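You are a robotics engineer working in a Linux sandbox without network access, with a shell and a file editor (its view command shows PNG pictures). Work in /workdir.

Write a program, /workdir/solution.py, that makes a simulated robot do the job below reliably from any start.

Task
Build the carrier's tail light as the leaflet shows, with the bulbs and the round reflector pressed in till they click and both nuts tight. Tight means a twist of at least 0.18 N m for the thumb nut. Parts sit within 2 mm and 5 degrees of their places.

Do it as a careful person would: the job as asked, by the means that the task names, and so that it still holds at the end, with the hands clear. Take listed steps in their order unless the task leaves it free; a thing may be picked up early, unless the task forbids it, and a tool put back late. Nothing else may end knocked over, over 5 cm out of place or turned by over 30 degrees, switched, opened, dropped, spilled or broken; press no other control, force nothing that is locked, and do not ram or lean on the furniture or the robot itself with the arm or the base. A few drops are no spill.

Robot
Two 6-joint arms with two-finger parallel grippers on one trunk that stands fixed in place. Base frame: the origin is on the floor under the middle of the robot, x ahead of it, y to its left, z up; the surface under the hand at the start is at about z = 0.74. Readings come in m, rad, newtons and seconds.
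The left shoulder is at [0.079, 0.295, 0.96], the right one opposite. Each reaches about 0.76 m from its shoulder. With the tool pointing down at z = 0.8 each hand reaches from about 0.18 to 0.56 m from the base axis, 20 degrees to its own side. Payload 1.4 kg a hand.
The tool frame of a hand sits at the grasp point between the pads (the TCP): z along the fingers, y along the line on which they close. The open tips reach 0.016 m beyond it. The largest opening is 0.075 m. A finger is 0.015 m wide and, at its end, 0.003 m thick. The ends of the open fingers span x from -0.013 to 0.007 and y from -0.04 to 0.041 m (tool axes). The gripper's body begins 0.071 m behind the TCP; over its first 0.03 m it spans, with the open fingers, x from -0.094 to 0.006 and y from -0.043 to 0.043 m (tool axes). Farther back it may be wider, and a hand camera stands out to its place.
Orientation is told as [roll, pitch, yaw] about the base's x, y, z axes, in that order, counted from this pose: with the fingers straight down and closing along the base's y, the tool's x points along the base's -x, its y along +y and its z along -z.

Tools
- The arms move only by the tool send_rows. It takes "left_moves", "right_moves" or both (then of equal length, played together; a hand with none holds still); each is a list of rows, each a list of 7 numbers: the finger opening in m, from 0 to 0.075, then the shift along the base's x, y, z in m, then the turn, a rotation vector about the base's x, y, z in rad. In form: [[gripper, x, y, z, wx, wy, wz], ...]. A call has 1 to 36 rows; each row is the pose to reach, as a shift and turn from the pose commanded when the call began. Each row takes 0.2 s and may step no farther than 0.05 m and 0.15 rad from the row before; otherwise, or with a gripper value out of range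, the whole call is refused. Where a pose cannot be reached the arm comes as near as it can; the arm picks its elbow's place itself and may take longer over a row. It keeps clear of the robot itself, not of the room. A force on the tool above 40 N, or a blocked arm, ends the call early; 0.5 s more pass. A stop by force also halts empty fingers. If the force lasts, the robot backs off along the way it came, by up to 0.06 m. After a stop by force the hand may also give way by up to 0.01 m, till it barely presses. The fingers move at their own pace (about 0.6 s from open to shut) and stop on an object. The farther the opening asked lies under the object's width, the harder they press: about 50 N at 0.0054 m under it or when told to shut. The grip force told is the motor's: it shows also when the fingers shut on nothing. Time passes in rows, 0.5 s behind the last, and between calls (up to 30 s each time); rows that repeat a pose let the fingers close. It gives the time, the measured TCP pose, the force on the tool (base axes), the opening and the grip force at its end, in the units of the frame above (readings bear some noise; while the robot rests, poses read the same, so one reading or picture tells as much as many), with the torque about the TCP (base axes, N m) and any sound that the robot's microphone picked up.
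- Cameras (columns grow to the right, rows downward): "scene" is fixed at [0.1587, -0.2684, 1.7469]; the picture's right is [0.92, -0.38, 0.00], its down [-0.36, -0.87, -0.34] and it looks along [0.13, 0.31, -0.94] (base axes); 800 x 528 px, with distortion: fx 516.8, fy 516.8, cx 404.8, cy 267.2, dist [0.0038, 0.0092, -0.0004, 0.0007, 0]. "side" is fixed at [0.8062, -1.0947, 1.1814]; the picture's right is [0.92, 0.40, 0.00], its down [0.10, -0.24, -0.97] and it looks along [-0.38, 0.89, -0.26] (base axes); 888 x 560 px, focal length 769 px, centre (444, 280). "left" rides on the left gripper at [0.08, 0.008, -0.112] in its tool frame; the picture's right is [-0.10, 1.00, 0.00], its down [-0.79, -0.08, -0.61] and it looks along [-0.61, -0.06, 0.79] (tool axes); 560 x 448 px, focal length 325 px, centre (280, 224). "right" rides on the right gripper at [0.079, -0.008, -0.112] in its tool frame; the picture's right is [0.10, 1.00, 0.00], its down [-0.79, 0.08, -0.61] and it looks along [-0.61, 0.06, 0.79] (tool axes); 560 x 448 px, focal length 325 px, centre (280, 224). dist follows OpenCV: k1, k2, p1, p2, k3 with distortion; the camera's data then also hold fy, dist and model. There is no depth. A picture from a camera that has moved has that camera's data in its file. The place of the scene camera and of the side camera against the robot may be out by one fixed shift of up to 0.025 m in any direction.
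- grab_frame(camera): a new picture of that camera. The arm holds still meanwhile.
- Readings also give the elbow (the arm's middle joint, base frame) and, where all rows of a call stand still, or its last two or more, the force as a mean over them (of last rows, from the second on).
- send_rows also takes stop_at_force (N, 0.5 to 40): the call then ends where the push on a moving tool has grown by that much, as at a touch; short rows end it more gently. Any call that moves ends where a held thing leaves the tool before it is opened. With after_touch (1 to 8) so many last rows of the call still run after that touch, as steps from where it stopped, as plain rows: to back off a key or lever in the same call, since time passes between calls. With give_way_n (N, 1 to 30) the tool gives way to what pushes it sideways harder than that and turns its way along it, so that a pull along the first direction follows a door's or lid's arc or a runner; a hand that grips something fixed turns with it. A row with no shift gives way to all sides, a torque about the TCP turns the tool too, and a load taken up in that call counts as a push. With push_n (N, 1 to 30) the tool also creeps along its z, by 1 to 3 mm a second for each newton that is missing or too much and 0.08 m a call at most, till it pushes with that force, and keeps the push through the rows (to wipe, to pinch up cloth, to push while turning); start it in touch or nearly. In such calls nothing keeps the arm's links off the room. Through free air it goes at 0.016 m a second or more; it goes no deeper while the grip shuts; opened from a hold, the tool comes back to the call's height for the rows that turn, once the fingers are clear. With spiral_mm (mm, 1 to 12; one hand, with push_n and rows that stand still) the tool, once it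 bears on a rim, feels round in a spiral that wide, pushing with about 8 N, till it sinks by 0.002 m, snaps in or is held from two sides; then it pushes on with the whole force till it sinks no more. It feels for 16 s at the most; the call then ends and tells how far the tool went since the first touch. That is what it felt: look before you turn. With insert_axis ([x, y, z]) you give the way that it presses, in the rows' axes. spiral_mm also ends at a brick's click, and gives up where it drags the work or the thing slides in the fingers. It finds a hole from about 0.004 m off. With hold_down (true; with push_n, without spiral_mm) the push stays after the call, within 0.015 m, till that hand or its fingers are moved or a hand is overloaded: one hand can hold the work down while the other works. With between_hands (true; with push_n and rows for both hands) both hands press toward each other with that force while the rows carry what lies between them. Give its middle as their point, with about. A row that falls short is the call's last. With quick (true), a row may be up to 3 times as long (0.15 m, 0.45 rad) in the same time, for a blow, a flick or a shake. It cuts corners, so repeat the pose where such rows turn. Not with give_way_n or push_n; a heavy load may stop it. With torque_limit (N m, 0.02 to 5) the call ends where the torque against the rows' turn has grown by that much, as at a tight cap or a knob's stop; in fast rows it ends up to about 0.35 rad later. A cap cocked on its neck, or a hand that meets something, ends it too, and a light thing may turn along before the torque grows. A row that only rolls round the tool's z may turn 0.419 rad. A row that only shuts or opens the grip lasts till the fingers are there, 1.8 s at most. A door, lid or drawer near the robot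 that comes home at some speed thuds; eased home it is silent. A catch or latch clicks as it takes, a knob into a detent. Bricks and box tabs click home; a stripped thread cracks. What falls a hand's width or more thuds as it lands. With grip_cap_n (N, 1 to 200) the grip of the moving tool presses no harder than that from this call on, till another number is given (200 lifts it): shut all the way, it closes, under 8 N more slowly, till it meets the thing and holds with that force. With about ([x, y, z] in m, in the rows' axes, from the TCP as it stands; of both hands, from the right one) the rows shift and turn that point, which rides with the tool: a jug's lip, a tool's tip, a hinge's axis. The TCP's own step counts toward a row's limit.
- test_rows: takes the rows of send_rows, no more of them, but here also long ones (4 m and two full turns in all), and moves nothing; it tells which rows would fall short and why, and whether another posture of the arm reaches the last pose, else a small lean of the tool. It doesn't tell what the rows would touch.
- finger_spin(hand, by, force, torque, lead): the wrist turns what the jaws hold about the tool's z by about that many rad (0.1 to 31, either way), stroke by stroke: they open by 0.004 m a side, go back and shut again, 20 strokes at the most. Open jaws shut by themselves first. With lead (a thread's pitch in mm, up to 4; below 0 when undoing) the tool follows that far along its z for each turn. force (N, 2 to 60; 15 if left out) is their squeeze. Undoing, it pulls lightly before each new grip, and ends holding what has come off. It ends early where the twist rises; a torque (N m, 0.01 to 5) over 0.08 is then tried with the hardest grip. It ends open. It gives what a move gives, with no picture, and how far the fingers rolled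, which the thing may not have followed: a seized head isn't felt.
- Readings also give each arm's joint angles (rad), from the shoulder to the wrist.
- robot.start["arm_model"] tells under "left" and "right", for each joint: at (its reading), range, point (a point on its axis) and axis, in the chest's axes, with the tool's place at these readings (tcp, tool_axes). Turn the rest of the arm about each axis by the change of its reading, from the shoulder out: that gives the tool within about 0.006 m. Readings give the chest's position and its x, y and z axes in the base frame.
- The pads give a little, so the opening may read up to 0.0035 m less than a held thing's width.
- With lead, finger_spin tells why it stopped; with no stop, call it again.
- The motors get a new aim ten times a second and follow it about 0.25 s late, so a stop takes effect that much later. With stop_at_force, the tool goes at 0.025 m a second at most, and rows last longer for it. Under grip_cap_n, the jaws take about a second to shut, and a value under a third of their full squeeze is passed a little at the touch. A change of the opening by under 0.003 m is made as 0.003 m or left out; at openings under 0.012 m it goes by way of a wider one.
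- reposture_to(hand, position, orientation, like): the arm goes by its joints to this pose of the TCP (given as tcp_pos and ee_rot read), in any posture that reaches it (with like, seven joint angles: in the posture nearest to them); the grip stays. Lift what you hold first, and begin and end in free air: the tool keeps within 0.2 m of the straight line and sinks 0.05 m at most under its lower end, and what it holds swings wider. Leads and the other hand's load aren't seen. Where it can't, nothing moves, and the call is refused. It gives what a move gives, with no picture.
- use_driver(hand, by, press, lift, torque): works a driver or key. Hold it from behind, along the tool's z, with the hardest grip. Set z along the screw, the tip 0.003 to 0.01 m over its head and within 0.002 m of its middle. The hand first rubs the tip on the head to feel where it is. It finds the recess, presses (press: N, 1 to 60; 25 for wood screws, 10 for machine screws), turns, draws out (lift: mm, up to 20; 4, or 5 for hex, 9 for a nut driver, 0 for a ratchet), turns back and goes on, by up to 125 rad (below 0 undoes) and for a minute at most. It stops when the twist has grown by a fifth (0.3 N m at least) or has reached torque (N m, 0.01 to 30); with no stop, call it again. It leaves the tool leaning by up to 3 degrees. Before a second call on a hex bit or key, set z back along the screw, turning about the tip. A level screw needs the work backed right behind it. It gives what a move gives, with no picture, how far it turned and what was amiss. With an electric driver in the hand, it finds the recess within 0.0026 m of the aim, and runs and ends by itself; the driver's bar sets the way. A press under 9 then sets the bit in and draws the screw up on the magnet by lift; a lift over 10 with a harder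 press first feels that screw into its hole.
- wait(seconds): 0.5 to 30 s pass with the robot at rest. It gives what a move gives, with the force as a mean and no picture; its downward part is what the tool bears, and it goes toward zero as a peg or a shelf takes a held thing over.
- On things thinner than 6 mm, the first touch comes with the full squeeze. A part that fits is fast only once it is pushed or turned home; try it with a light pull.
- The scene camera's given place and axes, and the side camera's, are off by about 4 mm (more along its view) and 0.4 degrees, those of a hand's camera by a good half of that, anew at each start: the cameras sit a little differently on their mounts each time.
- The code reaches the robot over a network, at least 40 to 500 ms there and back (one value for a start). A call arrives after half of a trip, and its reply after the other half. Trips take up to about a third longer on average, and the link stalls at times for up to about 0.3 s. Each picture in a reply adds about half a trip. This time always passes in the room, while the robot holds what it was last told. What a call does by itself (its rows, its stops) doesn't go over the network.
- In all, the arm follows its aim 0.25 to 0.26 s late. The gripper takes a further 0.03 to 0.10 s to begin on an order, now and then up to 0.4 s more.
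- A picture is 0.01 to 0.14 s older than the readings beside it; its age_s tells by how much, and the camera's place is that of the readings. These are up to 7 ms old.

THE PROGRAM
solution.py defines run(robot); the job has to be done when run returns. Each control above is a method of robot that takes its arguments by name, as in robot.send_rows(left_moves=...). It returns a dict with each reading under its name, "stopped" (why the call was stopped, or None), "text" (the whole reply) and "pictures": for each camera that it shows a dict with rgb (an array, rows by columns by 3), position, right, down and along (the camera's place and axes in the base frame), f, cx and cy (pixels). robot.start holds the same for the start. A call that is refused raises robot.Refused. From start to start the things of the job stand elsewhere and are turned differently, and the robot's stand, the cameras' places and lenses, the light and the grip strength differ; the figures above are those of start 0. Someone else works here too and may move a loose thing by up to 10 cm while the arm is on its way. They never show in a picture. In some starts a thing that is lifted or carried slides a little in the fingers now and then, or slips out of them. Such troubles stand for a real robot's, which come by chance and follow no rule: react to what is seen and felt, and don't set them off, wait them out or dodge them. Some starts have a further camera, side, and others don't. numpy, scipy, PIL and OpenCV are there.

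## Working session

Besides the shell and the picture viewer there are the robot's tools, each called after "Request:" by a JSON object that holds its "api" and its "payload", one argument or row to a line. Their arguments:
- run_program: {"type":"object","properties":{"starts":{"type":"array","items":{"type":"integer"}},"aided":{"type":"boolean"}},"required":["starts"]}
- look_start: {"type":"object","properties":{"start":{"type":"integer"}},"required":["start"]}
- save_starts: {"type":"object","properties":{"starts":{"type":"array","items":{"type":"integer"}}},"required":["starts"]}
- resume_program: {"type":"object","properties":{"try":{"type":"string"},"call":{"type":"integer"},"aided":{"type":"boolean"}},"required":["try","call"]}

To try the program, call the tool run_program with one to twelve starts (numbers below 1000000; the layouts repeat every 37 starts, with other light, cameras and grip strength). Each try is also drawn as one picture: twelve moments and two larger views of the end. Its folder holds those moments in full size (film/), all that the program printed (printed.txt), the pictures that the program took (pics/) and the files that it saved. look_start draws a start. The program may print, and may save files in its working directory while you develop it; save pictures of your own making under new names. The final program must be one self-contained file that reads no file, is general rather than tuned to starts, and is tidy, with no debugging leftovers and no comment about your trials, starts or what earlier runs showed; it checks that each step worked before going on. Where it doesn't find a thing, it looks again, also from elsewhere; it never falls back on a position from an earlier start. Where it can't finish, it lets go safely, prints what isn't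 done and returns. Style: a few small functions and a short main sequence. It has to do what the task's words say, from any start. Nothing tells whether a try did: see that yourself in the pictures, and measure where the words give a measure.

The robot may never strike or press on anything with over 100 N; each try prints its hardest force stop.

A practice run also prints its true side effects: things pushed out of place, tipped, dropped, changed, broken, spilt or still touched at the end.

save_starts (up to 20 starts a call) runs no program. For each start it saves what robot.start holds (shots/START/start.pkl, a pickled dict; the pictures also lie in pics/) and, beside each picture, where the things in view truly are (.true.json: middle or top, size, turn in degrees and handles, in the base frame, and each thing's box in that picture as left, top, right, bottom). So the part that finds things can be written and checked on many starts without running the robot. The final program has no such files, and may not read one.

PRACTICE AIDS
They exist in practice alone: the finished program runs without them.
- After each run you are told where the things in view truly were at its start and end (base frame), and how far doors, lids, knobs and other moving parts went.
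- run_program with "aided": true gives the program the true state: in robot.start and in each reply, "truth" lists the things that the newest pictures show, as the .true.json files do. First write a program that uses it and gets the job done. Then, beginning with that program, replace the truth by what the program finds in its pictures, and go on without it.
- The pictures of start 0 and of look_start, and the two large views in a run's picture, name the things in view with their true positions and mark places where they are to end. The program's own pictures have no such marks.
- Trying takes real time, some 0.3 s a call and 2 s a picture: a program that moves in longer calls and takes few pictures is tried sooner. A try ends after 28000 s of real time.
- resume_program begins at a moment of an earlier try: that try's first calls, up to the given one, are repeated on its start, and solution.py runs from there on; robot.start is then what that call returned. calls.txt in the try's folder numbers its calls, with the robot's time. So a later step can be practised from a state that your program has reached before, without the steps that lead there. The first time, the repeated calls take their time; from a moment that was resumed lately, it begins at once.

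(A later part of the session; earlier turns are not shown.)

```bash
cd /workdir && ls && wc -l src/*.py
```

```text
__pycache__
ba.py
build.py
ck
dev
dv.py
f.sh
kin.py
lags.txt
pics
py
runs
shots
show.py
sm.sh
snap.sh
snaps
solution.py
src
start0
tmp
trace.txt
tt.sh
util.py
views
  120 src/a_geometry.py
  273 src/b_models.py
  209 src/c_vision.py
  195 src/d_finding.py
  227 src/e_arm.py
  169 src/f_bench.py
  159 src/g_planning.py
  212 src/h_skills.py
  139 src/i_job.py
 1703 total
```

```bash
cd /workdir && cat src/a_geometry.py src/b_models.py
```

```text
import itertools
from dataclasses import dataclass, field, replace
from functools import cached_property, lru_cache

import cv2
import numpy as np
from scipy import ndimage
from scipy.spatial.transform import Rotation

MM, DEG = 1e-3, np.pi / 180
X, Y, Z = np.eye(3)


# ------------------------------------------------------------------ poses

def norm(v):
    return np.linalg.norm(v, axis=-1)


def unit(v):
    return v / np.maximum(norm(v), 1e-12)[..., None]


def dot(a, b):
    return (a * b).sum(-1)


def angle(a, b):
    return np.arccos(np.clip(dot(a, b), -1, 1))


def shift(v):
    v = np.asarray(v, float)
    pose = np.tile(np.eye(4), v.shape[:-1] + (1, 1))
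    pose[..., :3, 3] = v
    return pose


def turn(axis, by=1.0):
    v = np.multiply.outer(by, axis)
    pose = shift(0 * v)
    pose[..., :3, :3] = Rotation.from_rotvec(v.reshape(-1, 3)).as_matrix().reshape(*v.shape, 3)
    return pose


def frame(origin, axis, toward=X + 0.01 * Y):
    """The pose at origin with its z along axis and its x on the side of toward."""
    y = unit(np.cross(axis, toward + 1e-9 * Y))
    pose = shift(origin)
    pose[:3, :3] = np.c_[np.cross(y, axis), y, axis]
    return pose


def carry(pose, points):
    return points @ np.swapaxes(pose[..., :3, :3], -1, -2) + pose[..., None, :3, 3]


def nudge(pose, step):
    """The pose shifted by step[:3] and turned about its own origin by step[3:]."""
    return shift(pose[:3, 3] + step[:3]) @ turn(step[3:]) @ shift(-pose[:3, 3]) @ pose


def between(a, b):
    """The step that nudges pose a to pose b."""
    return np.r_[b[:3, 3] - a[:3, 3], Rotation.from_matrix(b[:3, :3] @ a[:3, :3].T).as_rotvec()]


inverse = np.linalg.inv
DOWN = turn(Y, np.pi)


# ------------------------------------------------------------------ arm kinematics
# Joints: heading, upper arm's elevation, elbow bend, wrist bend, side swing, roll.

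SIDES = {'left': 1, 'right': -1}
SHOULDER = np.array([0.06, 0.3, 0.96])
STEP, UPPER, FORE, DROP = 0.02, 0.264, 0.2522, 0.074
WRIST = np.array([-0.0439, 0, -0.1662])
JOINT_AXES = np.array([Z, -Y, Y, -Y, X, Z])
JOINT_MIN = np.array([-2.0, -0.45, 0.12, -0.17, -1.5, -2.05])
JOINT_MAX = np.array([2.0, 2.6, 2.75, 2.8, 1.5, 2.05])
# The robot keeps each hand, taken as these balls (x, y, z, radius), clear of its trunk and of that arm.
HAND_BULK = np.array([(x, side * y, z, radius) for side in (1, -1) for x, y, z, radius in (
    (-1, 38, 4, 17), (-15, 37, -43, 35), (-11, 41, -63, 35), (-76, 46, -67, 30), (-44, 10, -170, 54), (78, 6, -130, 31))]) * MM
TRUNK_CORNER, ARM_RADIUS = np.array([0.152, 0.426, 0.855]), 0.038


def links(q, side):
    """The poses of the six links and, last, of the tool."""
    offsets = [SHOULDER * [1, side, 1], STEP * X, UPPER * X, FORE * X, -DROP * Z, 0 * Z]
    local = np.moveaxis(shift(offsets) @ turn(JOINT_AXES * q[..., None]), -3, 0)
    return np.array(list(itertools.accumulate([*local, DOWN @ shift(-WRIST)], np.matmul)))


def joints(tool, side):
    """The joint angles for tool poses; the elbow's bend is zero for those out of reach."""
    x, y, z = (tool[..., :3, k] for k in range(3))
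    wrist = tool[..., :3, 3] + tool[..., :3, :3] @ WRIST - SHOULDER * [1, side, 1]
    heading = np.arctan2(wrist[..., 1], wrist[..., 0])
    c, s = np.cos(heading), np.sin(heading)
    lean = np.arctan2(c * z[..., 0] + s * z[..., 1], -z[..., 2])
    swing = np.arcsin(np.clip(c * z[..., 1] - s * z[..., 0], -1, 1))
    ahead = np.stack([np.cos(lean) * c, np.cos(lean) * s, np.sin(lean)], -1)
    roll = np.arctan2(-dot(y, ahead), -dot(x, ahead))
    out = norm(wrist[..., :2]) - STEP - DROP * np.sin(lean)
    up = wrist[..., 2] + DROP * np.cos(lean)
    bend = np.arccos(np.clip((out ** 2 + up ** 2 - UPPER ** 2 - FORE ** 2) / (2 * UPPER * FORE), -1, 1))
    rise = np.arctan2(up, out) + np.arctan2(FORE * np.sin(bend), UPPER + FORE * np.cos(bend))
    return np.stack([heading, rise, bend, lean - rise + bend, swing, roll], -1)


def body_gap(q, side):
    """How far the hand is from the robot's trunk, shoulder and upper arm."""
    poses = links(q, side)
    points, (column, shoulder, elbow) = carry(poses[6], HAND_BULK[:, :3]), poses[:3, ..., None, :3, 3]
    gaps = norm(np.maximum(points * [1, side, 1] - TRUNK_CORNER, 0))
    for start, run in ((column, -0.16 * Z), (shoulder, elbow - shoulder)):
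        along = np.clip(dot(points - start, run) / dot(run, run), 0, 1)
        gaps = np.minimum(gaps, norm(points - start - along[..., None] * run) - ARM_RADIUS)
    return (gaps - HAND_BULK[:, 3]).min(-1)
from a_geometry import *


# ------------------------------------------------------------------ what the things look like
# All places are in the board's frame: the origin lies on the floor under the middle of the
# housing, x points across the housing toward the leaflet, y along it to the left.

TABLE, BOARD, HOUSING = 0.740, 0.749, 0.7626
BOARD_X, BOARD_Y = (-0.1923, 0.1361), 0.3292
SOCKETS = 0.056 * np.arange(2, -3, -1)
STUDS, THREAD_PITCH = (0.168, -0.168), 0.001
SOCKET_TOP, STUD_TOP, TAB_TOP, TAB_X = 0.7804, 0.787, 0.7635, -0.057
RACKS = ((0.027, 3), (-0.028, 2))
RACK_Y, RACK_PITCH, RACK_TOP = -0.268, 0.042, 0.759
# Where the foot of each kind of part is when it is home, from left to right.
SEATS = {'cup': [(0, y, 0.769) for y in SOCKETS], 'bulb': [(0, y, 0.769) for y in SOCKETS],
         'lens': [(0, y, 0.763) for y in SOCKETS], 'bezel': [(0, 0, 0.766)], 'nut': [(0, y, 0.775) for y in STUDS],
         'reflector': [(TAB_X, 0, 0.756)]}
BEZEL_REST = np.array([0.097, 0, 0.759])


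def line_edge(a, b, outward, rounding, face):
    """Edge points, one a row: place, direction, the side face's normal, the rounding radius and,
    where the side face differs in shade from the top, its height."""
    a, b = np.array(a), np.array(b)
    count = max(2, int(norm(b - a) / (5 * MM)))
    points = a + np.outer(np.arange(count) + 0.5, b - a) / count - rounding * (outward + Z)
    return np.c_[points, np.tile([*unit(b - a), *outward, rounding, face], (count, 1))]


def ring_edge(x, y, z, radius, face=0.0):
    """The top edge of a boss or, with a radius below zero, of a hole."""
    count = int(8 + abs(radius) / MM)
    around = (np.arange(count) + 0.5) * 2 * np.pi / count
    out = np.c_[np.cos(around), np.sin(around), 0 * around]
    return np.c_[[x, y, z] + radius * out, np.cross(Z, out), out, 0 * around, 0 * around + face]


def box_edges(x0, x1, y0, y1, z, face=0.0, rounding=0.0, corner=2 * MM):
    sides = [((x, y0 + corner, z), (x, y1 - corner, z), normal) for x, normal in ((x0, -X), (x1, X))]
    sides += [((x0 + corner, y, z), (x1 - corner, y, z), normal) for y, normal in ((y0, -Y), (y1, Y))]
    return np.vstack([line_edge(*side, rounding, face) for side in sides])


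def block(x0, x1, y0, y1, top):
    """An upright solid as a row: middle, half sizes, turn, rounding radius, top, slope of the top."""
    return [(x0 + x1) / 2, (y0 + y1) / 2, (x1 - x0) / 2, (y1 - y0) / 2, 0, 0, top, 0]


def post(x, y, radius, top):
    return [x, y, 0, 0, 0, radius, top, 0]


def fixture():
    """The edges and the solids of the board with the housing in its cleats."""
    boxes = [(*BOARD_X, -BOARD_Y, BOARD_Y, BOARD)]
    boxes += [(x - 0.0142, x + 0.0142, RACK_Y - half, RACK_Y + half, RACK_TOP)
              for x, holes in RACKS for half in [holes * RACK_PITCH / 2 - 0.0037]]
    for side in (1, -1):
        boxes += [(*sorted([0.034 * s, 0.0425 * s]), *sorted([0.0841 * side, 0.1575 * side]), 0.7536)
                  for s in (1, -1)]
        boxes += [(-0.0193, 0.0193, *sorted([0.187 * side, 0.1957 * side]), 0.7536)]
    housing, tab = (-0.033, 0.033, -0.186, 0.186, HOUSING), (-0.079, -0.028, -0.025, 0.025, 0.755)
    posts = [(0, y, SOCKET_TOP, 0.011) for y in SOCKETS] + [(0, y, STUD_TOP, 0.002) for y in STUDS]
    posts += [(TAB_X, 0, TAB_TOP, 0.0107), (-0.093, -0.27, 0.758, 0.01)]
    posts += [(0.0901 - 0.072 * (k // 2), 0.302 - 0.068 * (k % 2), 0.7505, 0.0104) for k in range(5)]
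    holes = [(0, y, SOCKET_TOP, -0.0077) for y in SOCKETS] + [(TAB_X, 0, TAB_TOP, -0.0045)]
    holes += [(x, RACK_Y + RACK_PITCH * (k - (n - 1) / 2), RACK_TOP, -0.0077) for x, n in RACKS for k in range(n)]
    edges = [box_edges(*box, face=box[4] - BOARD or BOARD - TABLE) for box in boxes]
    edges += [box_edges(-0.1907, -0.1773, -0.055, 0.055, BOARD, face=1)]
    edges += [box_edges(*housing, 0, 3 * MM, 6 * MM), box_edges(*tab, 0, 2 * MM, 4 * MM)]
    edges += [ring_edge(x, y, z, r, face=z - BOARD + 4 * MM) for x, y, z, r in posts + holes]
    rails = [(0.0685, 0.1245, y - 0.0035, y + 0.0035, BEZEL_REST[2]) for y in (0.085, -0.085)]
    solids = [block(*box) for box in boxes + rails + [housing, tab]] + [post(x, y, max(r, 5 * MM), z) for x, y, z, r in posts]
    return np.vstack(edges), np.array(solids)


FIXTURE_EDGES, FIXTURE_SOLIDS = fixture()
# The table, and the space that the tray of cloths and the folded shirt take beside the board.
FURNITURE = [block(-2, 2, -2, 2, TABLE), block(0.028, 0.32, 0.367, 0.8, 0.782), block(0.06, 0.3, 0.41, 0.8, 0.88),
             block(0.025, 0.38, -0.8, -0.367, 0.772)]


def silhouette(edges, eye):
    """Those edge points that show as one clear line, with their directions."""
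    sight = unit(eye - edges[:, :3])
    facing = dot(sight, edges[:, 6:9])
    clear = (facing < 0) | (facing * edges[:, 10] > 0.008 * norm(eye - edges[:, :3]))
    edges, sight = edges[clear], sight[clear]
    out = unit(np.cross(edges[:, 3:6], sight))
    out *= np.sign(dot(out, edges[:, 6:9] + Z))[:, None]
    return edges[:, :3] + out * edges[:, 9:10], edges[:, 3:6]


def distance(points, solids):
    """From each point to each solid; below zero inside."""
    x, y, half_x, half_y, yaw, radius, top, slope = solids.T.astype(np.float32)
    points = points[..., None, :].astype(np.float32)
    dx, dy, c, s = points[..., 0] - x, points[..., 1] - y, np.cos(yaw), np.sin(yaw)
    u, v = abs(c * dx + s * dy) - half_x, abs(c * dy - s * dx) - half_y
    beside = np.sqrt(np.maximum(u, 0) ** 2 + np.maximum(v, 0) ** 2) + np.minimum(np.maximum(u, v), 0) - radius
    above = (points[..., 2] - top - slope * (c * dx + s * dy)) / np.sqrt(1 + slope ** 2)
    return np.where((beside > 0) & (above > 0), np.sqrt(beside ** 2 + above ** 2), np.maximum(beside, above))


def hidden(points, eye, solids):
    """Whether a solid stands between the eye and each point."""
    steps = np.r_[2, 4, 7, 11, 16, 23, 31, 40, 52, 66, 85:400:25] * MM
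    rays = points[:, None] + steps[:, None] * unit(eye - points)[:, None]
    inside = (rays[..., 2] < solids[:, 6].max(initial=0)) & (steps < norm(eye - points)[:, None])
    inside[inside] = (distance(rays[inside], solids) < -0.3 * MM).any(1)
    return inside.any(1)


def ground(points):
    on_board = (BOARD_X[0] < points[..., 0]) & (points[..., 0] < BOARD_X[1]) & (abs(points[..., 1]) < BOARD_Y)
    return np.where(on_board, BOARD, TABLE)


class Shape:
    """A turned part. Its section runs from the foot round the outside to the top, as
    (radius, height) in mm, with a third number where the corner shows as a line."""

    def __init__(self, *section):
        self.section = np.array([corner[:2] for corner in section]) * MM
        self.marked = [len(corner) > 2 for corner in section]
        self.radius, self.height = self.section.max(0)
        self.inside = np.zeros((400, 400), np.uint8)
        cv2.fillPoly(self.inside, [np.round(self.section * 4000).astype(np.int32) + [0, 1]], 1)

    @lru_cache(maxsize=None)
    def outline(self, degrees):
        """The points and directions of its lines, seen from the x side, so far off its axis."""
        eye = self.height / 2 * Z + 0.2 * (np.sin(degrees * DEG) * X + np.cos(degrees * DEG) * Z)
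        runs = np.roll(self.section, -1, 0) - self.section
        normals = unit(runs[:, ::-1] * [1, -1])
        points, directions, sources = [], [], []
        for k, (r, z) in enumerate(self.section):
            ring = ring_edge(0, 0, z, r)
            before, after = (dot(eye - ring[:, :3], n[0] * ring[:, 6:9] + n[1] * Z) > 0 for n in normals[[k - 1, k]])
            convex = normals[k - 1] @ runs[k] < 0
            shows = (r > 0) & ((convex & (before != after)) | (self.marked[k] & before & after))
            points += [*ring[shows, :3]]
            directions += [*ring[shows, 3:6]]
            cosine = (r - normals[k, 1] * (eye[2] - z) / max(normals[k, 0], 1e-9)) / max(eye[0], 1e-9)
            if normals[k, 0] > 0 and abs(cosine) < 1:
                count = int(norm(runs[k]) / (3 * MM) + 0.5)
                for side, i in itertools.product((1, -1), range(count)):
                    plane = np.array([[cosine, side * np.sqrt(1 - cosine ** 2), 0], Z])
                    points.append((self.section[k] + runs[k] * (i + 0.5) / count) @ plane)
                    directions.append(unit(runs[k]) @ plane)
            sources += [k] * (len(points) - len(sources))
        points, directions = np.array(points), np.array(directions)
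        rays = points[:, None] + np.arange(1, 60, 0.7)[:, None] * MM * unit(eye - points)[:, None]
        cells = np.clip(np.stack([rays[..., 2] * 4000 + 1.5, norm(rays[..., :2]) * 4000 + 1.5]), 0, 399).astype(int)
        seen = self.inside[cells[0], cells[1]].sum(1) < 3
        points, directions, sources = points[seen], directions[seen], np.array(sources)[seen]
        sight = unit(points - eye)
        normals = unit(np.cross(directions, sight))
        gaps = 0.2 * (sight[:, None] - sight)
        alike = (norm(gaps) < 3 * MM) & (abs(dot(gaps, normals)) < 1.2 * MM) & (abs(normals @ normals.T) > 0.9)
        single = ~(alike & (sources[:, None] < sources)).any(1)
        return points[single], directions[single]


SHAPES = {
    'cup': Shape((11.6, 0, 1), (14.3, 0, 1), (14.3, 7, 1), (18.1, 15, 1), (18.1, 22, 1), (16, 22, 1), (16, 15), (11.8, 7)),
    'bulb': Shape((0, 0), (6.3, 0), (7.2, 1), (7.2, 15, 1), (9.3, 16), (9.3, 29), (7.6, 33), (4, 35.2), (0, 36)),
    'lens': Shape((21, 0, 1), (26.4, 0), (26.4, 2.7, 1), (23.6, 2.7), (22.5, 46.5, 1), (0, 48), (0, 45), (21, 45)),
    'nut': Shape((3.3, 0, 1), (7, 0, 1), (7, 8, 1), (12.2, 8, 1), (12.2, 19, 1), (3, 19, 1)),
    'reflector': Shape((0, 0), (4, 0), (4, 8), (20, 8), (20, 17, 1), (17.5, 17, 1), (0, 18)),
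}


class Bezel:
    """The flat frame; its own x runs across it and its origin is in the middle of its underside."""
    width, length, height, radius = 0.058, 0.3666, 0.009, 0.185
    edges = np.vstack([box_edges(-width / 2, width / 2, -length / 2, length / 2, height, height, corner=12 * MM)]
                      + [ring_edge(0, y, 0.009, -0.0242, 0.009) for y in SOCKETS]
                      + [ring_edge(0, y, 0.009, -0.0033, 0.009) for y in STUDS])


class Leaflet:
    """The leaning sheet; its origin is in the middle of its foot."""
    width, length, height, radius = 0.15, 0.42, 0.258, 0.25
    edges = box_edges(0, 0.298, -0.21, 0.21, 0, face=1)
    edges[:, :9] = (edges[:, :9].reshape(-1, 3) @ turn(Y, -60 * DEG)[:3, :3].T).reshape(-1, 9)


SHAPES.update(bezel=Bezel(), leaflet=Leaflet())


@dataclass(eq=False)
class Part:
    kind: str
    pose: np.ndarray
    colour: str = ''
    seated: bool = False
    mishaps: int = 0

    @property
    def shape(self):
        return SHAPES[self.kind]

    @property
    def axis(self):
        return self.pose[:3, 2]

    @property
    def middle(self):
        return self.pose[:3, 3] + self.axis * self.shape.height / 2

    @property
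    def marks(self):
        """The points of its foot that have to come over their places."""
        return carry(self.pose, np.outer([1, -1], SOCKETS[0] * Y) if self.kind == 'bezel' else 0 * X)

    @property
    def near_seat(self):
        return norm((self.pose[:3, 3] - SEATS[self.kind])[:, :2]).min() < 0.015

    def at(self, pose):
        return replace(self, pose=pose)

    def lines(self, eye):
        if self.kind in ('bezel', 'leaflet'):
            pose = self.pose
            points, directions = silhouette(self.shape.edges, carry(inverse(pose), eye)[0])
        else:
            pose = frame(self.pose[:3, 3], self.axis, eye - self.middle)
            points, directions = self.shape.outline(2 * round(angle(unit(eye - self.middle), self.axis) / DEG / 2))
        return carry(pose, points), directions @ pose[:3, :3].T

    def balls(self):
        """Points on its skin, as balls of no size."""
        if self.kind == 'bezel':
            points = self.shape.edges[::6, :3] * [1, 1, 0]
        else:
            rims = self.shape.section[cv2.convexHull(self.shape.section.astype(np.float32), returnPoints=False)[:, 0]]
            points = np.vstack([ring_edge(0, 0, z, r)[::3, :3] for r, z in rims if r])
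        return np.c_[carry(self.pose, points), np.zeros(len(points))]

    def solid(self):
        shape, (x, y, z) = self.shape, self.middle
        yaw = np.arctan2(*self.pose[1::-1, 0])
        if self.kind == 'bezel':
            return [x, y, shape.width / 2, shape.length / 2, yaw, 0, z + shape.height / 2, 0]
        if self.kind == 'leaflet':
            x, y, _ = carry(self.pose, shape.width / 2 * X)[0]
            return [x, y, shape.width / 2, shape.length / 2, yaw, 0, z, shape.height / shape.width]
        flat = norm(self.axis[:2])
        top = self.pose[2, 3] + (shape.section @ [flat, self.axis[2]]).max()
        length = max(flat * shape.height / 2 - 0.4 * flat * shape.radius, 0)
        return [x, y, length, 0, np.arctan2(*self.axis[1::-1]), shape.radius, top, 0]


# The finger by its height along the tool: z, x of its back edge, thickness (mm).
FINGER = np.array([(16, -6, 3), (11, -11, 3.7), (5, -17, 5), (-3, -24, 7), (-10, -30, 9), (-17, -36, 11), (-25, -43, 13),
                   (-33, -50, 15.5), (-40, -56, 18), (-45, -66, 20), (-50, -77, 22), (-56, -88, 24), (-71, -94, 27)]) * MM
BODY_POINTS = np.array(list(itertools.product(np.linspace(-94, 6, 4), np.linspace(-43, 43, 5), (-71, -101)))) * MM


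def finger_points(opening, side):
    return np.array([(x, side * (opening / 2 + share * thick), z) for z, back, thick in FINGER
                     for x, share in ((back, 0), (back, 0.5), (back, 1), (back / 2, 1), (7 * MM, 0), (7 * MM, 1))])


def hand_balls(opening):
    """The hand as balls (x, y, z, radius) in the tool's frame."""
    skin = np.vstack([finger_points(opening, 1), finger_points(opening, -1), BODY_POINTS])
    camera = [(87, 0, -123, 27)] + [(x, 0, -125, 12) for x in (15, 35, 55)]
    wrist = [(-44, 0, -125, 34), (-44, 0, -170, 45), (-80, 0, -175, 40), (-44, 0, -215, 45)]
    return np.vstack([np.c_[skin, np.zeros(len(skin))], np.array(camera + wrist) * MM])
```

```bash
cd /workdir && cat src/c_vision.py src/d_finding.py
```

```text
from b_models import *


# ------------------------------------------------------------------ fitting models to pictures

class View:
    """A picture, the pose of its camera, and the pixels that nothing of the robot covers."""

    def __init__(self, picture, pose):
        self.rgb, self.f, self.pose = picture['rgb'], picture['f'], pose
        self.centre = np.array([picture['cx'], picture['cy']]) - 0.5
        if 'dist' in picture:
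            lens = np.array([[self.f, 0, self.centre[0]], [0, picture.get('fy', self.f), self.centre[1]], Z])
            plain = lens.copy()
            plain[1, 1] = self.f
            self.rgb = cv2.undistort(self.rgb, lens, np.array(picture['dist'], float), None, plain)
        self.smooth = cv2.GaussianBlur(self.rgb, (0, 0), 0.8)
        self.open = np.zeros(self.rgb.shape[:2], np.uint8)
        self.open[4:-4, 4:-4] = 1

    @property
    def eye(self):
        return self.pose[:3, 3]

    @cached_property
    def edges(self):
        return edge_maps(self, 0.3)

    @cached_property
    def broad_edges(self):
        return cv2.dilate(self.edges.astype(np.int16), np.ones((3, 3))).astype(np.int8)

    def pixels(self, points):
        seen = (points - self.eye) @ self.pose[:3, :3]
        return self.f * seen[..., :2] / np.maximum(seen[..., 2:], MM) + self.centre

    def sample(self, image, pixels):
        x, y = np.moveaxis(np.clip(pixels + 0.5, 0, np.array(image.shape[1::-1]) - 1).astype(int), -1, 0)
        return image[y, x]

    def sees(self, points):
        return self.sample(self.open, self.pixels(points)) > 0

    def blot(self, mask, points, margin):
        """Clears from the mask what lies within the points' hull, or within margin pixels of it."""
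        if len(points):
            hull = cv2.convexHull(np.clip(self.pixels(points), -3000, 3000).round().astype(np.int32))
            cv2.fillConvexPoly(mask, hull, 0)
            cv2.polylines(mask, [hull], True, 0, 2 * margin + 1)

    def project(self, points, directions):
        """The pixels of points on lines, and the unit normals of those lines in the picture."""
        pixels = self.pixels(points)
        return pixels, unit(self.pixels(points + 0.1 * MM * directions) - pixels)[:, ::-1] * [1, -1]

    def match(self, points, directions, reach):
        """For each point on a line: how many pixels off the nearest strong edge lies, how far to
        trust that, and how that distance changes as the point shifts."""
        if not len(points):
            return np.zeros(0), np.zeros(0), np.zeros((0, 3))
        pixels, normals = self.project(points, directions)
        steps = np.arange(-reach - 1.5, reach + 1.6, 0.5)
        colours = 0
        for aside in (-1.2, 0, 1.2):
            at = (pixels + aside * normals[:, ::-1] * [1, -1])[:, None] + steps[:, None] * normals[:, None]
            colours += cv2.remap(self.smooth, at.astype(np.float32), None, cv2.INTER_CUBIC) / 3
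        steps, contrast = steps[2:-2], norm(colours[:, 4:] - colours[:, :-4])
        left, middle, right = contrast[:, :-2], contrast[:, 1:-1], contrast[:, 2:]
        peaks = (middle >= left) * (middle > right) * np.sqrt(middle) * np.exp(-(steps[1:-1] / reach) ** 2)
        best = np.arange(len(points)), peaks.argmax(1)
        a, b, c = left[best], middle[best], right[best]
        offsets = steps[1:-1][best[1]] + np.clip(0.25 * (a - c) / np.minimum(a - 2 * b + c, -1e-6), -0.5, 0.5)
        seen = (points - self.eye) @ self.pose[:3, :3]
        slopes = self.f / seen[:, 2:] * np.c_[normals, -dot(normals, seen[:, :2]) / seen[:, 2]]
        return offsets, np.clip((b - 6) / 30, 0, 1) * (peaks[best] > 0), slopes @ self.pose[:3, :3].T


def adjust(prior, doubt, measure, reaches, start=None):
    """The pose that agrees best with a prior of this covariance and with the edges. measure(pose,
    reach) gives their offsets, weights and derivatives. Gives the pose, its covariance, and how much
    of the edges' length was found in place."""
    pose, firmness = prior if start is None else start, inverse(doubt)
    for reach in reaches:
        offsets, trust, slopes = measure(pose, reach)
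        step = np.zeros(6)
        for _ in range(4):
            weighted = slopes.T * trust / (1 + ((offsets - slopes @ step) / (0.35 * reach)) ** 2) / 0.5
            spread = inverse(weighted @ slopes + firmness)
            step = spread @ (weighted @ offsets + firmness @ between(pose, prior))
        pose = nudge(pose, step)
    return pose, spread, np.sqrt(trust) * (abs(offsets - slopes @ step) < 1)


def shown(lines, view, solids):
    """Those of the points and directions that the view shows."""
    points, directions = lines
    seen = view.sees(points)
    seen[seen] = ~hidden(points[seen], view.eye, solids)
    return points[seen], directions[seen]


def edge_maps(view, blur):
    """For each of eight directions, how much more edge there is along it than across it (up to 100).
    All clear edges count alike, and each only along its ridge."""
    image = view.smooth.astype(np.float32)
    gx, gy = cv2.Sobel(image, -1, 1, 0) / 8, cv2.Sobel(image, -1, 0, 1) / 8
    xx, xy, yy = (cv2.transform(a * b, np.ones((1, 3))) for a, b in ((gx, gx), (gx, gy), (gy, gy)))
    faint = 4 + (cv2.blur(image.mean(2), (15, 15)) / 32) ** 2
    scale = view.open / (np.maximum(xx + yy, 2 * cv2.GaussianBlur(xx + yy, (0, 0), 2)) + faint)
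    maps = [cv2.GaussianBlur(((xx - yy) * np.cos(a) + 2 * xy * np.sin(a)) * scale, (0, 0), blur)
            for a in np.arange(8) * np.pi / 4]
    return (np.dstack(maps) * 100).astype(np.int8)


def direction_index(normals):
    return np.round(np.arctan2(normals[:, 1], normals[:, 0]) * 8 / np.pi).astype(int) % 8


def rough_cameras(view, doubt, span=48):
    """A few poses of the camera, drawn by its covariance and then panned, that put the board's edges
    near those in the picture."""
    maps = np.pad(edge_maps(view, 2.5), ((span, span), (span, span), (0, 0))).transpose(2, 0, 1).copy()
    given, options = view.pose, []
    points, directions = (rows[::2] for rows in silhouette(FIXTURE_EDGES, view.eye))
    for step in np.random.default_rng(0).multivariate_normal(np.zeros(6), 1.5 * doubt, 200):
        view.pose = nudge(given, step)
        seen = view.sees(points)
        pixels, normals = view.project(points[seen], directions[seen])
        score = np.zeros((span + 1, span + 1), np.int32)
        for (x, y), k in zip(pixels.round().astype(int), direction_index(normals)):
            score += maps[k, y:y + 2 * span + 1:2, x:x + 2 * span + 1:2]
        y, x = np.array(np.unravel_index(score.argmax(), score.shape)) * 2 - span
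        options.append((score.max(), view.pose @ turn(np.array([y, -x, 0]) / view.f / 1.1)))
    view.pose = given
    return [pose for _, pose in sorted(options, key=lambda option: -option[0])[:5]]


def locate_camera(view, doubt, solids):
    """Corrects the view's pose by the board's edges. Gives the covariance, or None if they don't fit."""
    prior = view.pose
    rough = np.trace(doubt[3:, 3:]) + np.trace(doubt[:3, :3]) / 0.25 ** 2 > 0.035 ** 2

    def measure(pose, reach):
        view.pose = pose
        points, directions = shown(silhouette(FIXTURE_EDGES, view.eye), view, solids)
        offsets, trust, slopes = view.match(points, directions, reach)
        return offsets, trust, -np.c_[slopes, np.cross(points - view.eye, slopes)]

    if rough:
        fits = [adjust(prior, doubt, measure, (9, 7, 5, 4, 3, 2, 2), start) for start in rough_cameras(view, doubt)]
    else:
        fits = [adjust(prior, doubt, measure, (6, 4, 3, 2))]
    pose, spread, view.found = max(fits, key=lambda fit: fit[2].sum())
    found, share = view.found.sum(), view.found.mean() if len(view.found) else 0
    enough = ((60, 0.8), (100, 0.66)) if rough else ((16, 0.72), (25, 0.6), (120, 0.48))
    good = any(found > least and share > part for least, part in enough)
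    view.pose = pose if good else prior
    return spread if good else None


def fit_part(part, views, doubt, solids, reaches=(5, 3, 2, 2)):
    """The part moved to fit the views."""
    lift = shift(part.shape.height / 2 * Z)

    def measure(centre, reach):
        trial, rows = part.at(centre @ inverse(lift)), []
        for view in views:
            points, directions = shown(trial.lines(view.eye), view, solids)
            offsets, trust, slopes = view.match(points, directions, reach)
            trust *= min(1, 20 / (len(points) + 1))
            rows.append((offsets, trust, np.c_[slopes, np.cross(points - trial.middle, slopes)]))
        return map(np.concatenate, zip(*rows))

    return part.at(adjust(part.pose @ lift, doubt, measure, reaches)[0] @ inverse(lift))


def doubt_of(mm, degrees):
    return np.diag(np.r_[np.ones(3) * mm * MM, np.ones(3) * degrees * DEG] ** 2)


def camera_pose(picture):
    pose = shift(picture['position'])
    pose[:3, :3] = Rotation.from_matrix(np.c_[picture['right'], picture['down'], picture['along']]).as_matrix()
    return pose


def grid(xs, ys, z):
    return np.array(list(itertools.product(xs, ys, [z])))


def find_board(picture):
    """The robot's base in the board's frame, from a picture of the fixed camera."""
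    view = View(picture, camera_pose(picture))
    red, _, blue = np.moveaxis(view.smooth.astype(np.float32), -1, 0)
    warmth = (red - blue) / (red + blue + 20)
    wood = np.clip((warmth - np.median(warmth)) * 10, 0, 1)
    maps = edge_maps(view, 2.0) / np.float32(100)
    edges = FIXTURE_EDGES[(FIXTURE_EDGES[:, 9] > 0) | (FIXTURE_EDGES[:, 2] == BOARD)][::5]
    inside = grid((-0.17, -0.11, -0.05, 0.053), np.linspace(-0.31, 0.31, 10), BOARD)
    outside = np.vstack([grid((-0.02, 0.02, -0.21, 0.155), np.linspace(-0.17, 0.17, 7), BOARD),
                         grid(np.linspace(-0.17, 0.12, 6), (-0.345, 0.345), BOARD)])
    places, options = grid(np.arange(0.25, 0.7, 0.005), np.arange(-0.25, 0.25, 0.005), 0), []
    for spin in turn(Z, np.arange(-15, 16, 3) * DEG):
        ways = direction_index(view.project(carry(spin, edges[:, :3]) + 0.45 * X, carry(spin, edges[:, 3:6]))[1])
        cues = [(maps[..., k], point, 1) for k, point in zip(ways, edges[:, :3])]
        cues += [(wood, point, 1) for point in inside] + [(wood, point, -1) for point in outside]
        score = sum(sign * view.sample(image, view.pixels(places + carry(spin, point))) for image, point, sign in cues)
        options.append((score.max(), shift(places[score.argmax()]) @ spin))
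    return inverse(max(options, key=lambda option: option[0])[1])
from c_vision import *


# ------------------------------------------------------------------ finding the loose parts

# The tilts (degrees) at which each kind of part can rest, on the flat or across the board's edge.
RESTS = {'cup': (0, 24, 72, 180), 'bulb': (0, 90), 'lens': (0, 14, 93, 180), 'nut': (0, 60, 90, 180),
         'reflector': (0, 25, 180), 'bezel': (-30, -12, 0, 12, 30)}
BEZEL_LEVELS = (BOARD, BEZEL_REST[2], SEATS['lens'][0][2] + SHAPES['lens'].height)
# Kind and colour in the order of the search: their number, and the circles (height, radius) that they show.
KIT = {('bezel', ''): (1, []),
       ('lens', 'red'): (3, [(48, 22.5)]), ('lens', 'orange'): (1, [(48, 22.5)]), ('lens', 'white'): (1, [(48, 22.5)]),
       ('reflector', 'red'): (1, [(17, 19)]), ('nut', 'brass'): (2, [(17, 12)]),
       ('bulb', 'white'): (5, [(10, 9.7), (27, 9.7)]), ('cup', 'chrome'): (5, [(22, 17), (14, 14)])}


def ramp(value, low, high):
    return np.clip((value - low) / (high - low), 0, 1)


@lru_cache(maxsize=20)
def colour_cue(view, colour, radius):
    """For each pixel, how much it looks like part of a thing of this colour and size, from 0 to 1."""
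    red, green, blue = np.moveaxis(view.smooth.astype(np.float32) + 5, -1, 0)
    redness, yellowness = 1 - green / red, 1 - blue / green
    if colour == 'red':
        return ramp(redness, 0.55, 0.65)
    if colour == 'orange':
        return ramp(yellowness, 0.5, 0.65) * ramp(redness, 0.2, 0.3) * ramp(redness, 0.7, 0.6)
    if colour == 'brass':
        return ramp(yellowness - redness, 0.12, 0.25) * ramp(redness, 0.45, 0.35) * ramp(redness, -0.12, -0.04)
    if colour == 'white':
        width = np.ones(int(3 * radius * view.f / max(view.eye[2] - BOARD, 0.12)), np.uint8)
        around = cv2.morphologyEx(np.where(view.open, blue, 260), cv2.MORPH_OPEN, np.outer(width, width))
        return ramp(blue / around, 1.07, 1.27) * ramp(yellowness, 0.22, 0.15)
    return ramp(redness, 0.55, 0.45)


def resting(kind, place, tilt, heading):
    """The part with its middle over the place and its lowest point as high as the place."""
    shape, pose = SHAPES[kind], turn(Z, heading) @ turn(Y, tilt)
    if kind == 'bezel':
        return Part(kind, shift(place + abs(np.sin(tilt)) * shape.width / 2 * Z) @ pose)
    pose[:3, 3] = place - pose[:3, 2] * shape.height / 2
    pose[2, 3] = place[2] + (shape.section @ [np.sin(tilt), -np.cos(tilt)]).max()
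    return Part(kind, pose)


def rests(part):
    """The ways in which the part may lie about where it is: in a seat, or on each of the levels there."""
    kind, place = part.kind, part.middle
    yield from (Part(kind, shift(seat)) for seat in SEATS[kind] if norm((place - seat)[:2]) < 0.02)
    under = FIXTURE_SOLIDS[distance(place * [1, 1, 0], FIXTURE_SOLIDS) < 0]
    levels = {*ground(place + ring_edge(0, 0, 0, 12 * MM)[:, :3]), *under[under[:, 2] > 0.01, 6]}
    for level, tilt in itertools.product(BEZEL_LEVELS if kind == 'bezel' else levels, np.array(RESTS[kind]) * DEG):
        if kind == 'bezel':
            headings = np.arctan2(*part.pose[1::-1, 0]) + np.arange(-4, 5) * DEG
        else:
            headings = np.linspace(0, 2 * np.pi, 1 + int(20 * np.sin(tilt) + 0.5), endpoint=False)
        yield from (resting(kind, np.r_[place[:2], level], tilt, heading) for heading in headings)


def rest_doubt(part):
    """How far a part that was guessed so may be off: hardly in tilt if it stands square."""
    tilt = 1 if abs(part.axis[2]) > 0.995 else 5
    return doubt_of(np.array([3, 3, 0.5 + 0.4 * tilt]), np.array([tilt, tilt, 10]))


def worth(view, points):
    """How good the view is for each of these points; zero where it doesn't show them."""
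    sight = view.eye - points
    return view.sees(points) * unit(sight)[..., 2] ** 2 / (norm(sight) + 0.1) ** 2


def best_views(views, place, solids, count=4):
    around = place + 15 * MM * np.array([0 * X, X, -X, Y, -Y])
    worths = [(worth(view, around) * ~hidden(around, view.eye, solids)).mean() for view in views]
    return [views[k] for k in np.argsort(worths)[::-1][:count] if worths[k] > 0.25 * max(worths)]


def likeness(part, views, offsets=np.zeros((1, 3)), solids=None, every=1):
    """How well the part's lines lie along the views' edges if it is shifted by each offset: the mean
    (up to 1), and the sum of what each point has over chance."""
    total, count = 0, 3
    for view in views:
        points, directions = (rows[::every] for rows in part.lines(view.eye))
        seen = slice(None) if solids is None else ~hidden(points, view.eye, solids)
        pixels, normals = view.project(points[seen], directions[seen])
        moved = pixels[:, None] + view.pixels(part.middle + offsets) - view.pixels(part.middle)
        x, y = np.moveaxis(np.clip(moved + 0.5, 0, np.array(view.open.shape[::-1]) - 1).astype(int), -1, 0)
        total += (view.broad_edges if every > 1 else view.edges)[y, x, direction_index(normals)[:, None]].sum(0) / 100
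        count += 0.8 * view.open[y, x].sum(0, dtype=int) + 0.2 * len(pixels)
    return total / count, total - 0.2 * count


def best_shifts(parts, views, offsets):
    """Each part shifted to where it fits the views best; the best first."""
    scores = np.array([likeness(part, views, offsets, every=2)[1] for part in parts])
    return [parts[k].at(shift(offsets[scores[k].argmax()]) @ parts[k].pose) for k in np.argsort(-scores.max(1))]


def colour_share(part, views):
    """How much of the part's coloured end has that colour in the views."""
    size = part.shape
    core = carry(part.pose, np.vstack([ring_edge(0, 0, z * size.height, size.radius / 2)[:, :3] for z in (0.6, 0.85)]))
    shares = [view.sample(colour_cue(view, part.colour, size.radius), view.pixels(core))[view.sees(core)] for view in views]
    return np.concatenate([[0], *shares]).mean()


def sunk(part):
    """Whether the part would be inside the board or something fixed on it."""
    low = part.middle[2] < 0.772 and part.kind not in ('bezel', 'reflector')
    return low and distance(part.middle, FIXTURE_SOLIDS).min() < 5.5 * MM


def belief(part, views, solids=None):
    """How sure it is that the part lies so, up to 1, and the weight of that evidence."""
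    colour = ramp(colour_share(part, views), -0.1, 0.4) if part.colour else 1
    return np.ravel(likeness(part, views, solids=solids)) * colour * (not sunk(part))


def identify(part, views, solids):
    """The belief in, and the pose of, the part as it fits best near where it is thought to be."""
    if part.kind != 'bezel':
        views = best_views(views, part.middle + part.shape.height / 2 * Z, solids)
        solids = solids[distance(part.middle, solids) < 0.09]
    if not views:
        return 0, part
    guesses, steps = [part, *(part.at(rest.pose) for rest in rests(part))], np.arange(-12, 13, 2) * MM
    guesses = [part, *best_shifts(guesses, views, grid(steps, steps, 0))[:6]]
    parts = [fit_part(guess, views, rest_doubt(guess), solids, (4, 3, 2, 2)) for guess in guesses]
    best = max(parts, key=lambda option: belief(option, views, solids)[1] * (1.3 if option.axis[2] > 0.997 else 1))
    return belief(best, views, solids)[0], best


def promise(kind, colour, places, views, known):
    """For each place, how much the views show a round thing there, of this size and colour and not yet known."""
    around = np.arange(16) * np.pi / 8
    rays, ways = np.c_[np.cos(around), np.sin(around)], np.arange(16) % 8
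    circles = np.array(KIT[kind, colour][1]) * MM
    rims, cores, weights = np.zeros((3, len(circles), len(places))) + np.array([0, 0, 0.5])[:, None, None]
    for view in views:
        new = view.open.copy()
        for part in known:
            view.blot(new, part.lines(view.eye)[0], 2)
        cue = cv2.blur(colour_cue(view, colour, SHAPES[kind].radius) * new, (7, 7))
        edges = cv2.GaussianBlur(view.broad_edges.astype(np.float32) * new[..., None], (0, 0), 1.0) / 100
        for k, (height, radius) in enumerate(circles):
            seen = view.sample(new, view.pixels(places + height * Z)) > 0
            points = places[seen] + height * Z
            pixels, weight = view.pixels(points)[:, None], worth(view, points)
            spokes = rays * (radius * view.f / norm(view.eye - points))[:, None, None]
            x, y = np.moveaxis(np.clip(pixels + spokes + 0.5, 0, np.array(new.shape[::-1]) - 1).astype(int), -1, 0)
            rims[k, seen] += weight * edges[y, x, ways].mean(1)
            cores[k, seen] += weight * view.sample(cue, pixels + spokes[:, ::4] / 2).mean(1)
            weights[k, seen] += weight
    return (np.maximum(rims, 0) * cores / weights ** 2).max(0)


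def apart(part, others):
    return all(distance(part.middle, np.array([other.solid()]))[0] > 4 * MM for other in others)


def search(kind, colour, places, views, known, tries):
    """The parts of one kind and colour that may lie at the places, with the belief in each; the surest first."""
    solids = np.array([*FIXTURE_SOLIDS, *(part.solid() for part in known)])
    if kind == 'bezel':
        xs, ys = np.arange(-0.17, 0.24, 0.004), np.arange(-0.14, 0.14, 0.004)
        views = sorted(views, key=lambda view: -worth(view, places[::50]).mean())[:6]
        guesses = [find_flat(kind, views, xs, ys, z, np.arange(-40, 41, 2)) for z in BEZEL_LEVELS]
        return [max((identify(guess, views, solids) for guess in guesses), key=lambda option: option[0])]
    hope, options, found = promise(kind, colour, places, views, known), [], []
    while len(options) < tries and hope.max() > 0.02:
        place = places[hope.argmax()]
        hope[norm(places - place) < 0.6 * SHAPES[kind].radius + 0.012] = 0
        options.append(identify(replace(resting(kind, place, 0, 0), colour=colour), views, solids))
    for score, part in sorted(options, key=lambda option: -option[0]):
        if score > 0.15 and apart(part, known + [other for _, other in found]):
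            found.append((score, part))
    return found


def find_flat(kind, views, xs, ys, z, turns):
    """The leaflet or the bezel, standing at one of these places and turns, fitted to the views."""
    options = []
    for spin in turn(Z, turns * DEG):
        places, score = grid(xs, ys, z), 0
        for view in views:
            points, directions = (rows[::4] for rows in Part(kind, shift(places.mean(0)) @ spin).lines(view.eye))
            ways = direction_index(view.project(points, directions)[1])
            score += sum(view.sample(view.broad_edges[..., k], view.pixels(places + point - places.mean(0))).astype(int)
                         for k, point in zip(ways, points))
        options.append((score.max(), shift(places[score.argmax()]) @ spin))
    guess = Part(kind, max(options, key=lambda option: option[0])[1])
    return fit_part(guess, views, doubt_of(np.array([5, 5, 1]), np.array([0.3, 0.3, 2])), FIXTURE_SOLIDS)
```

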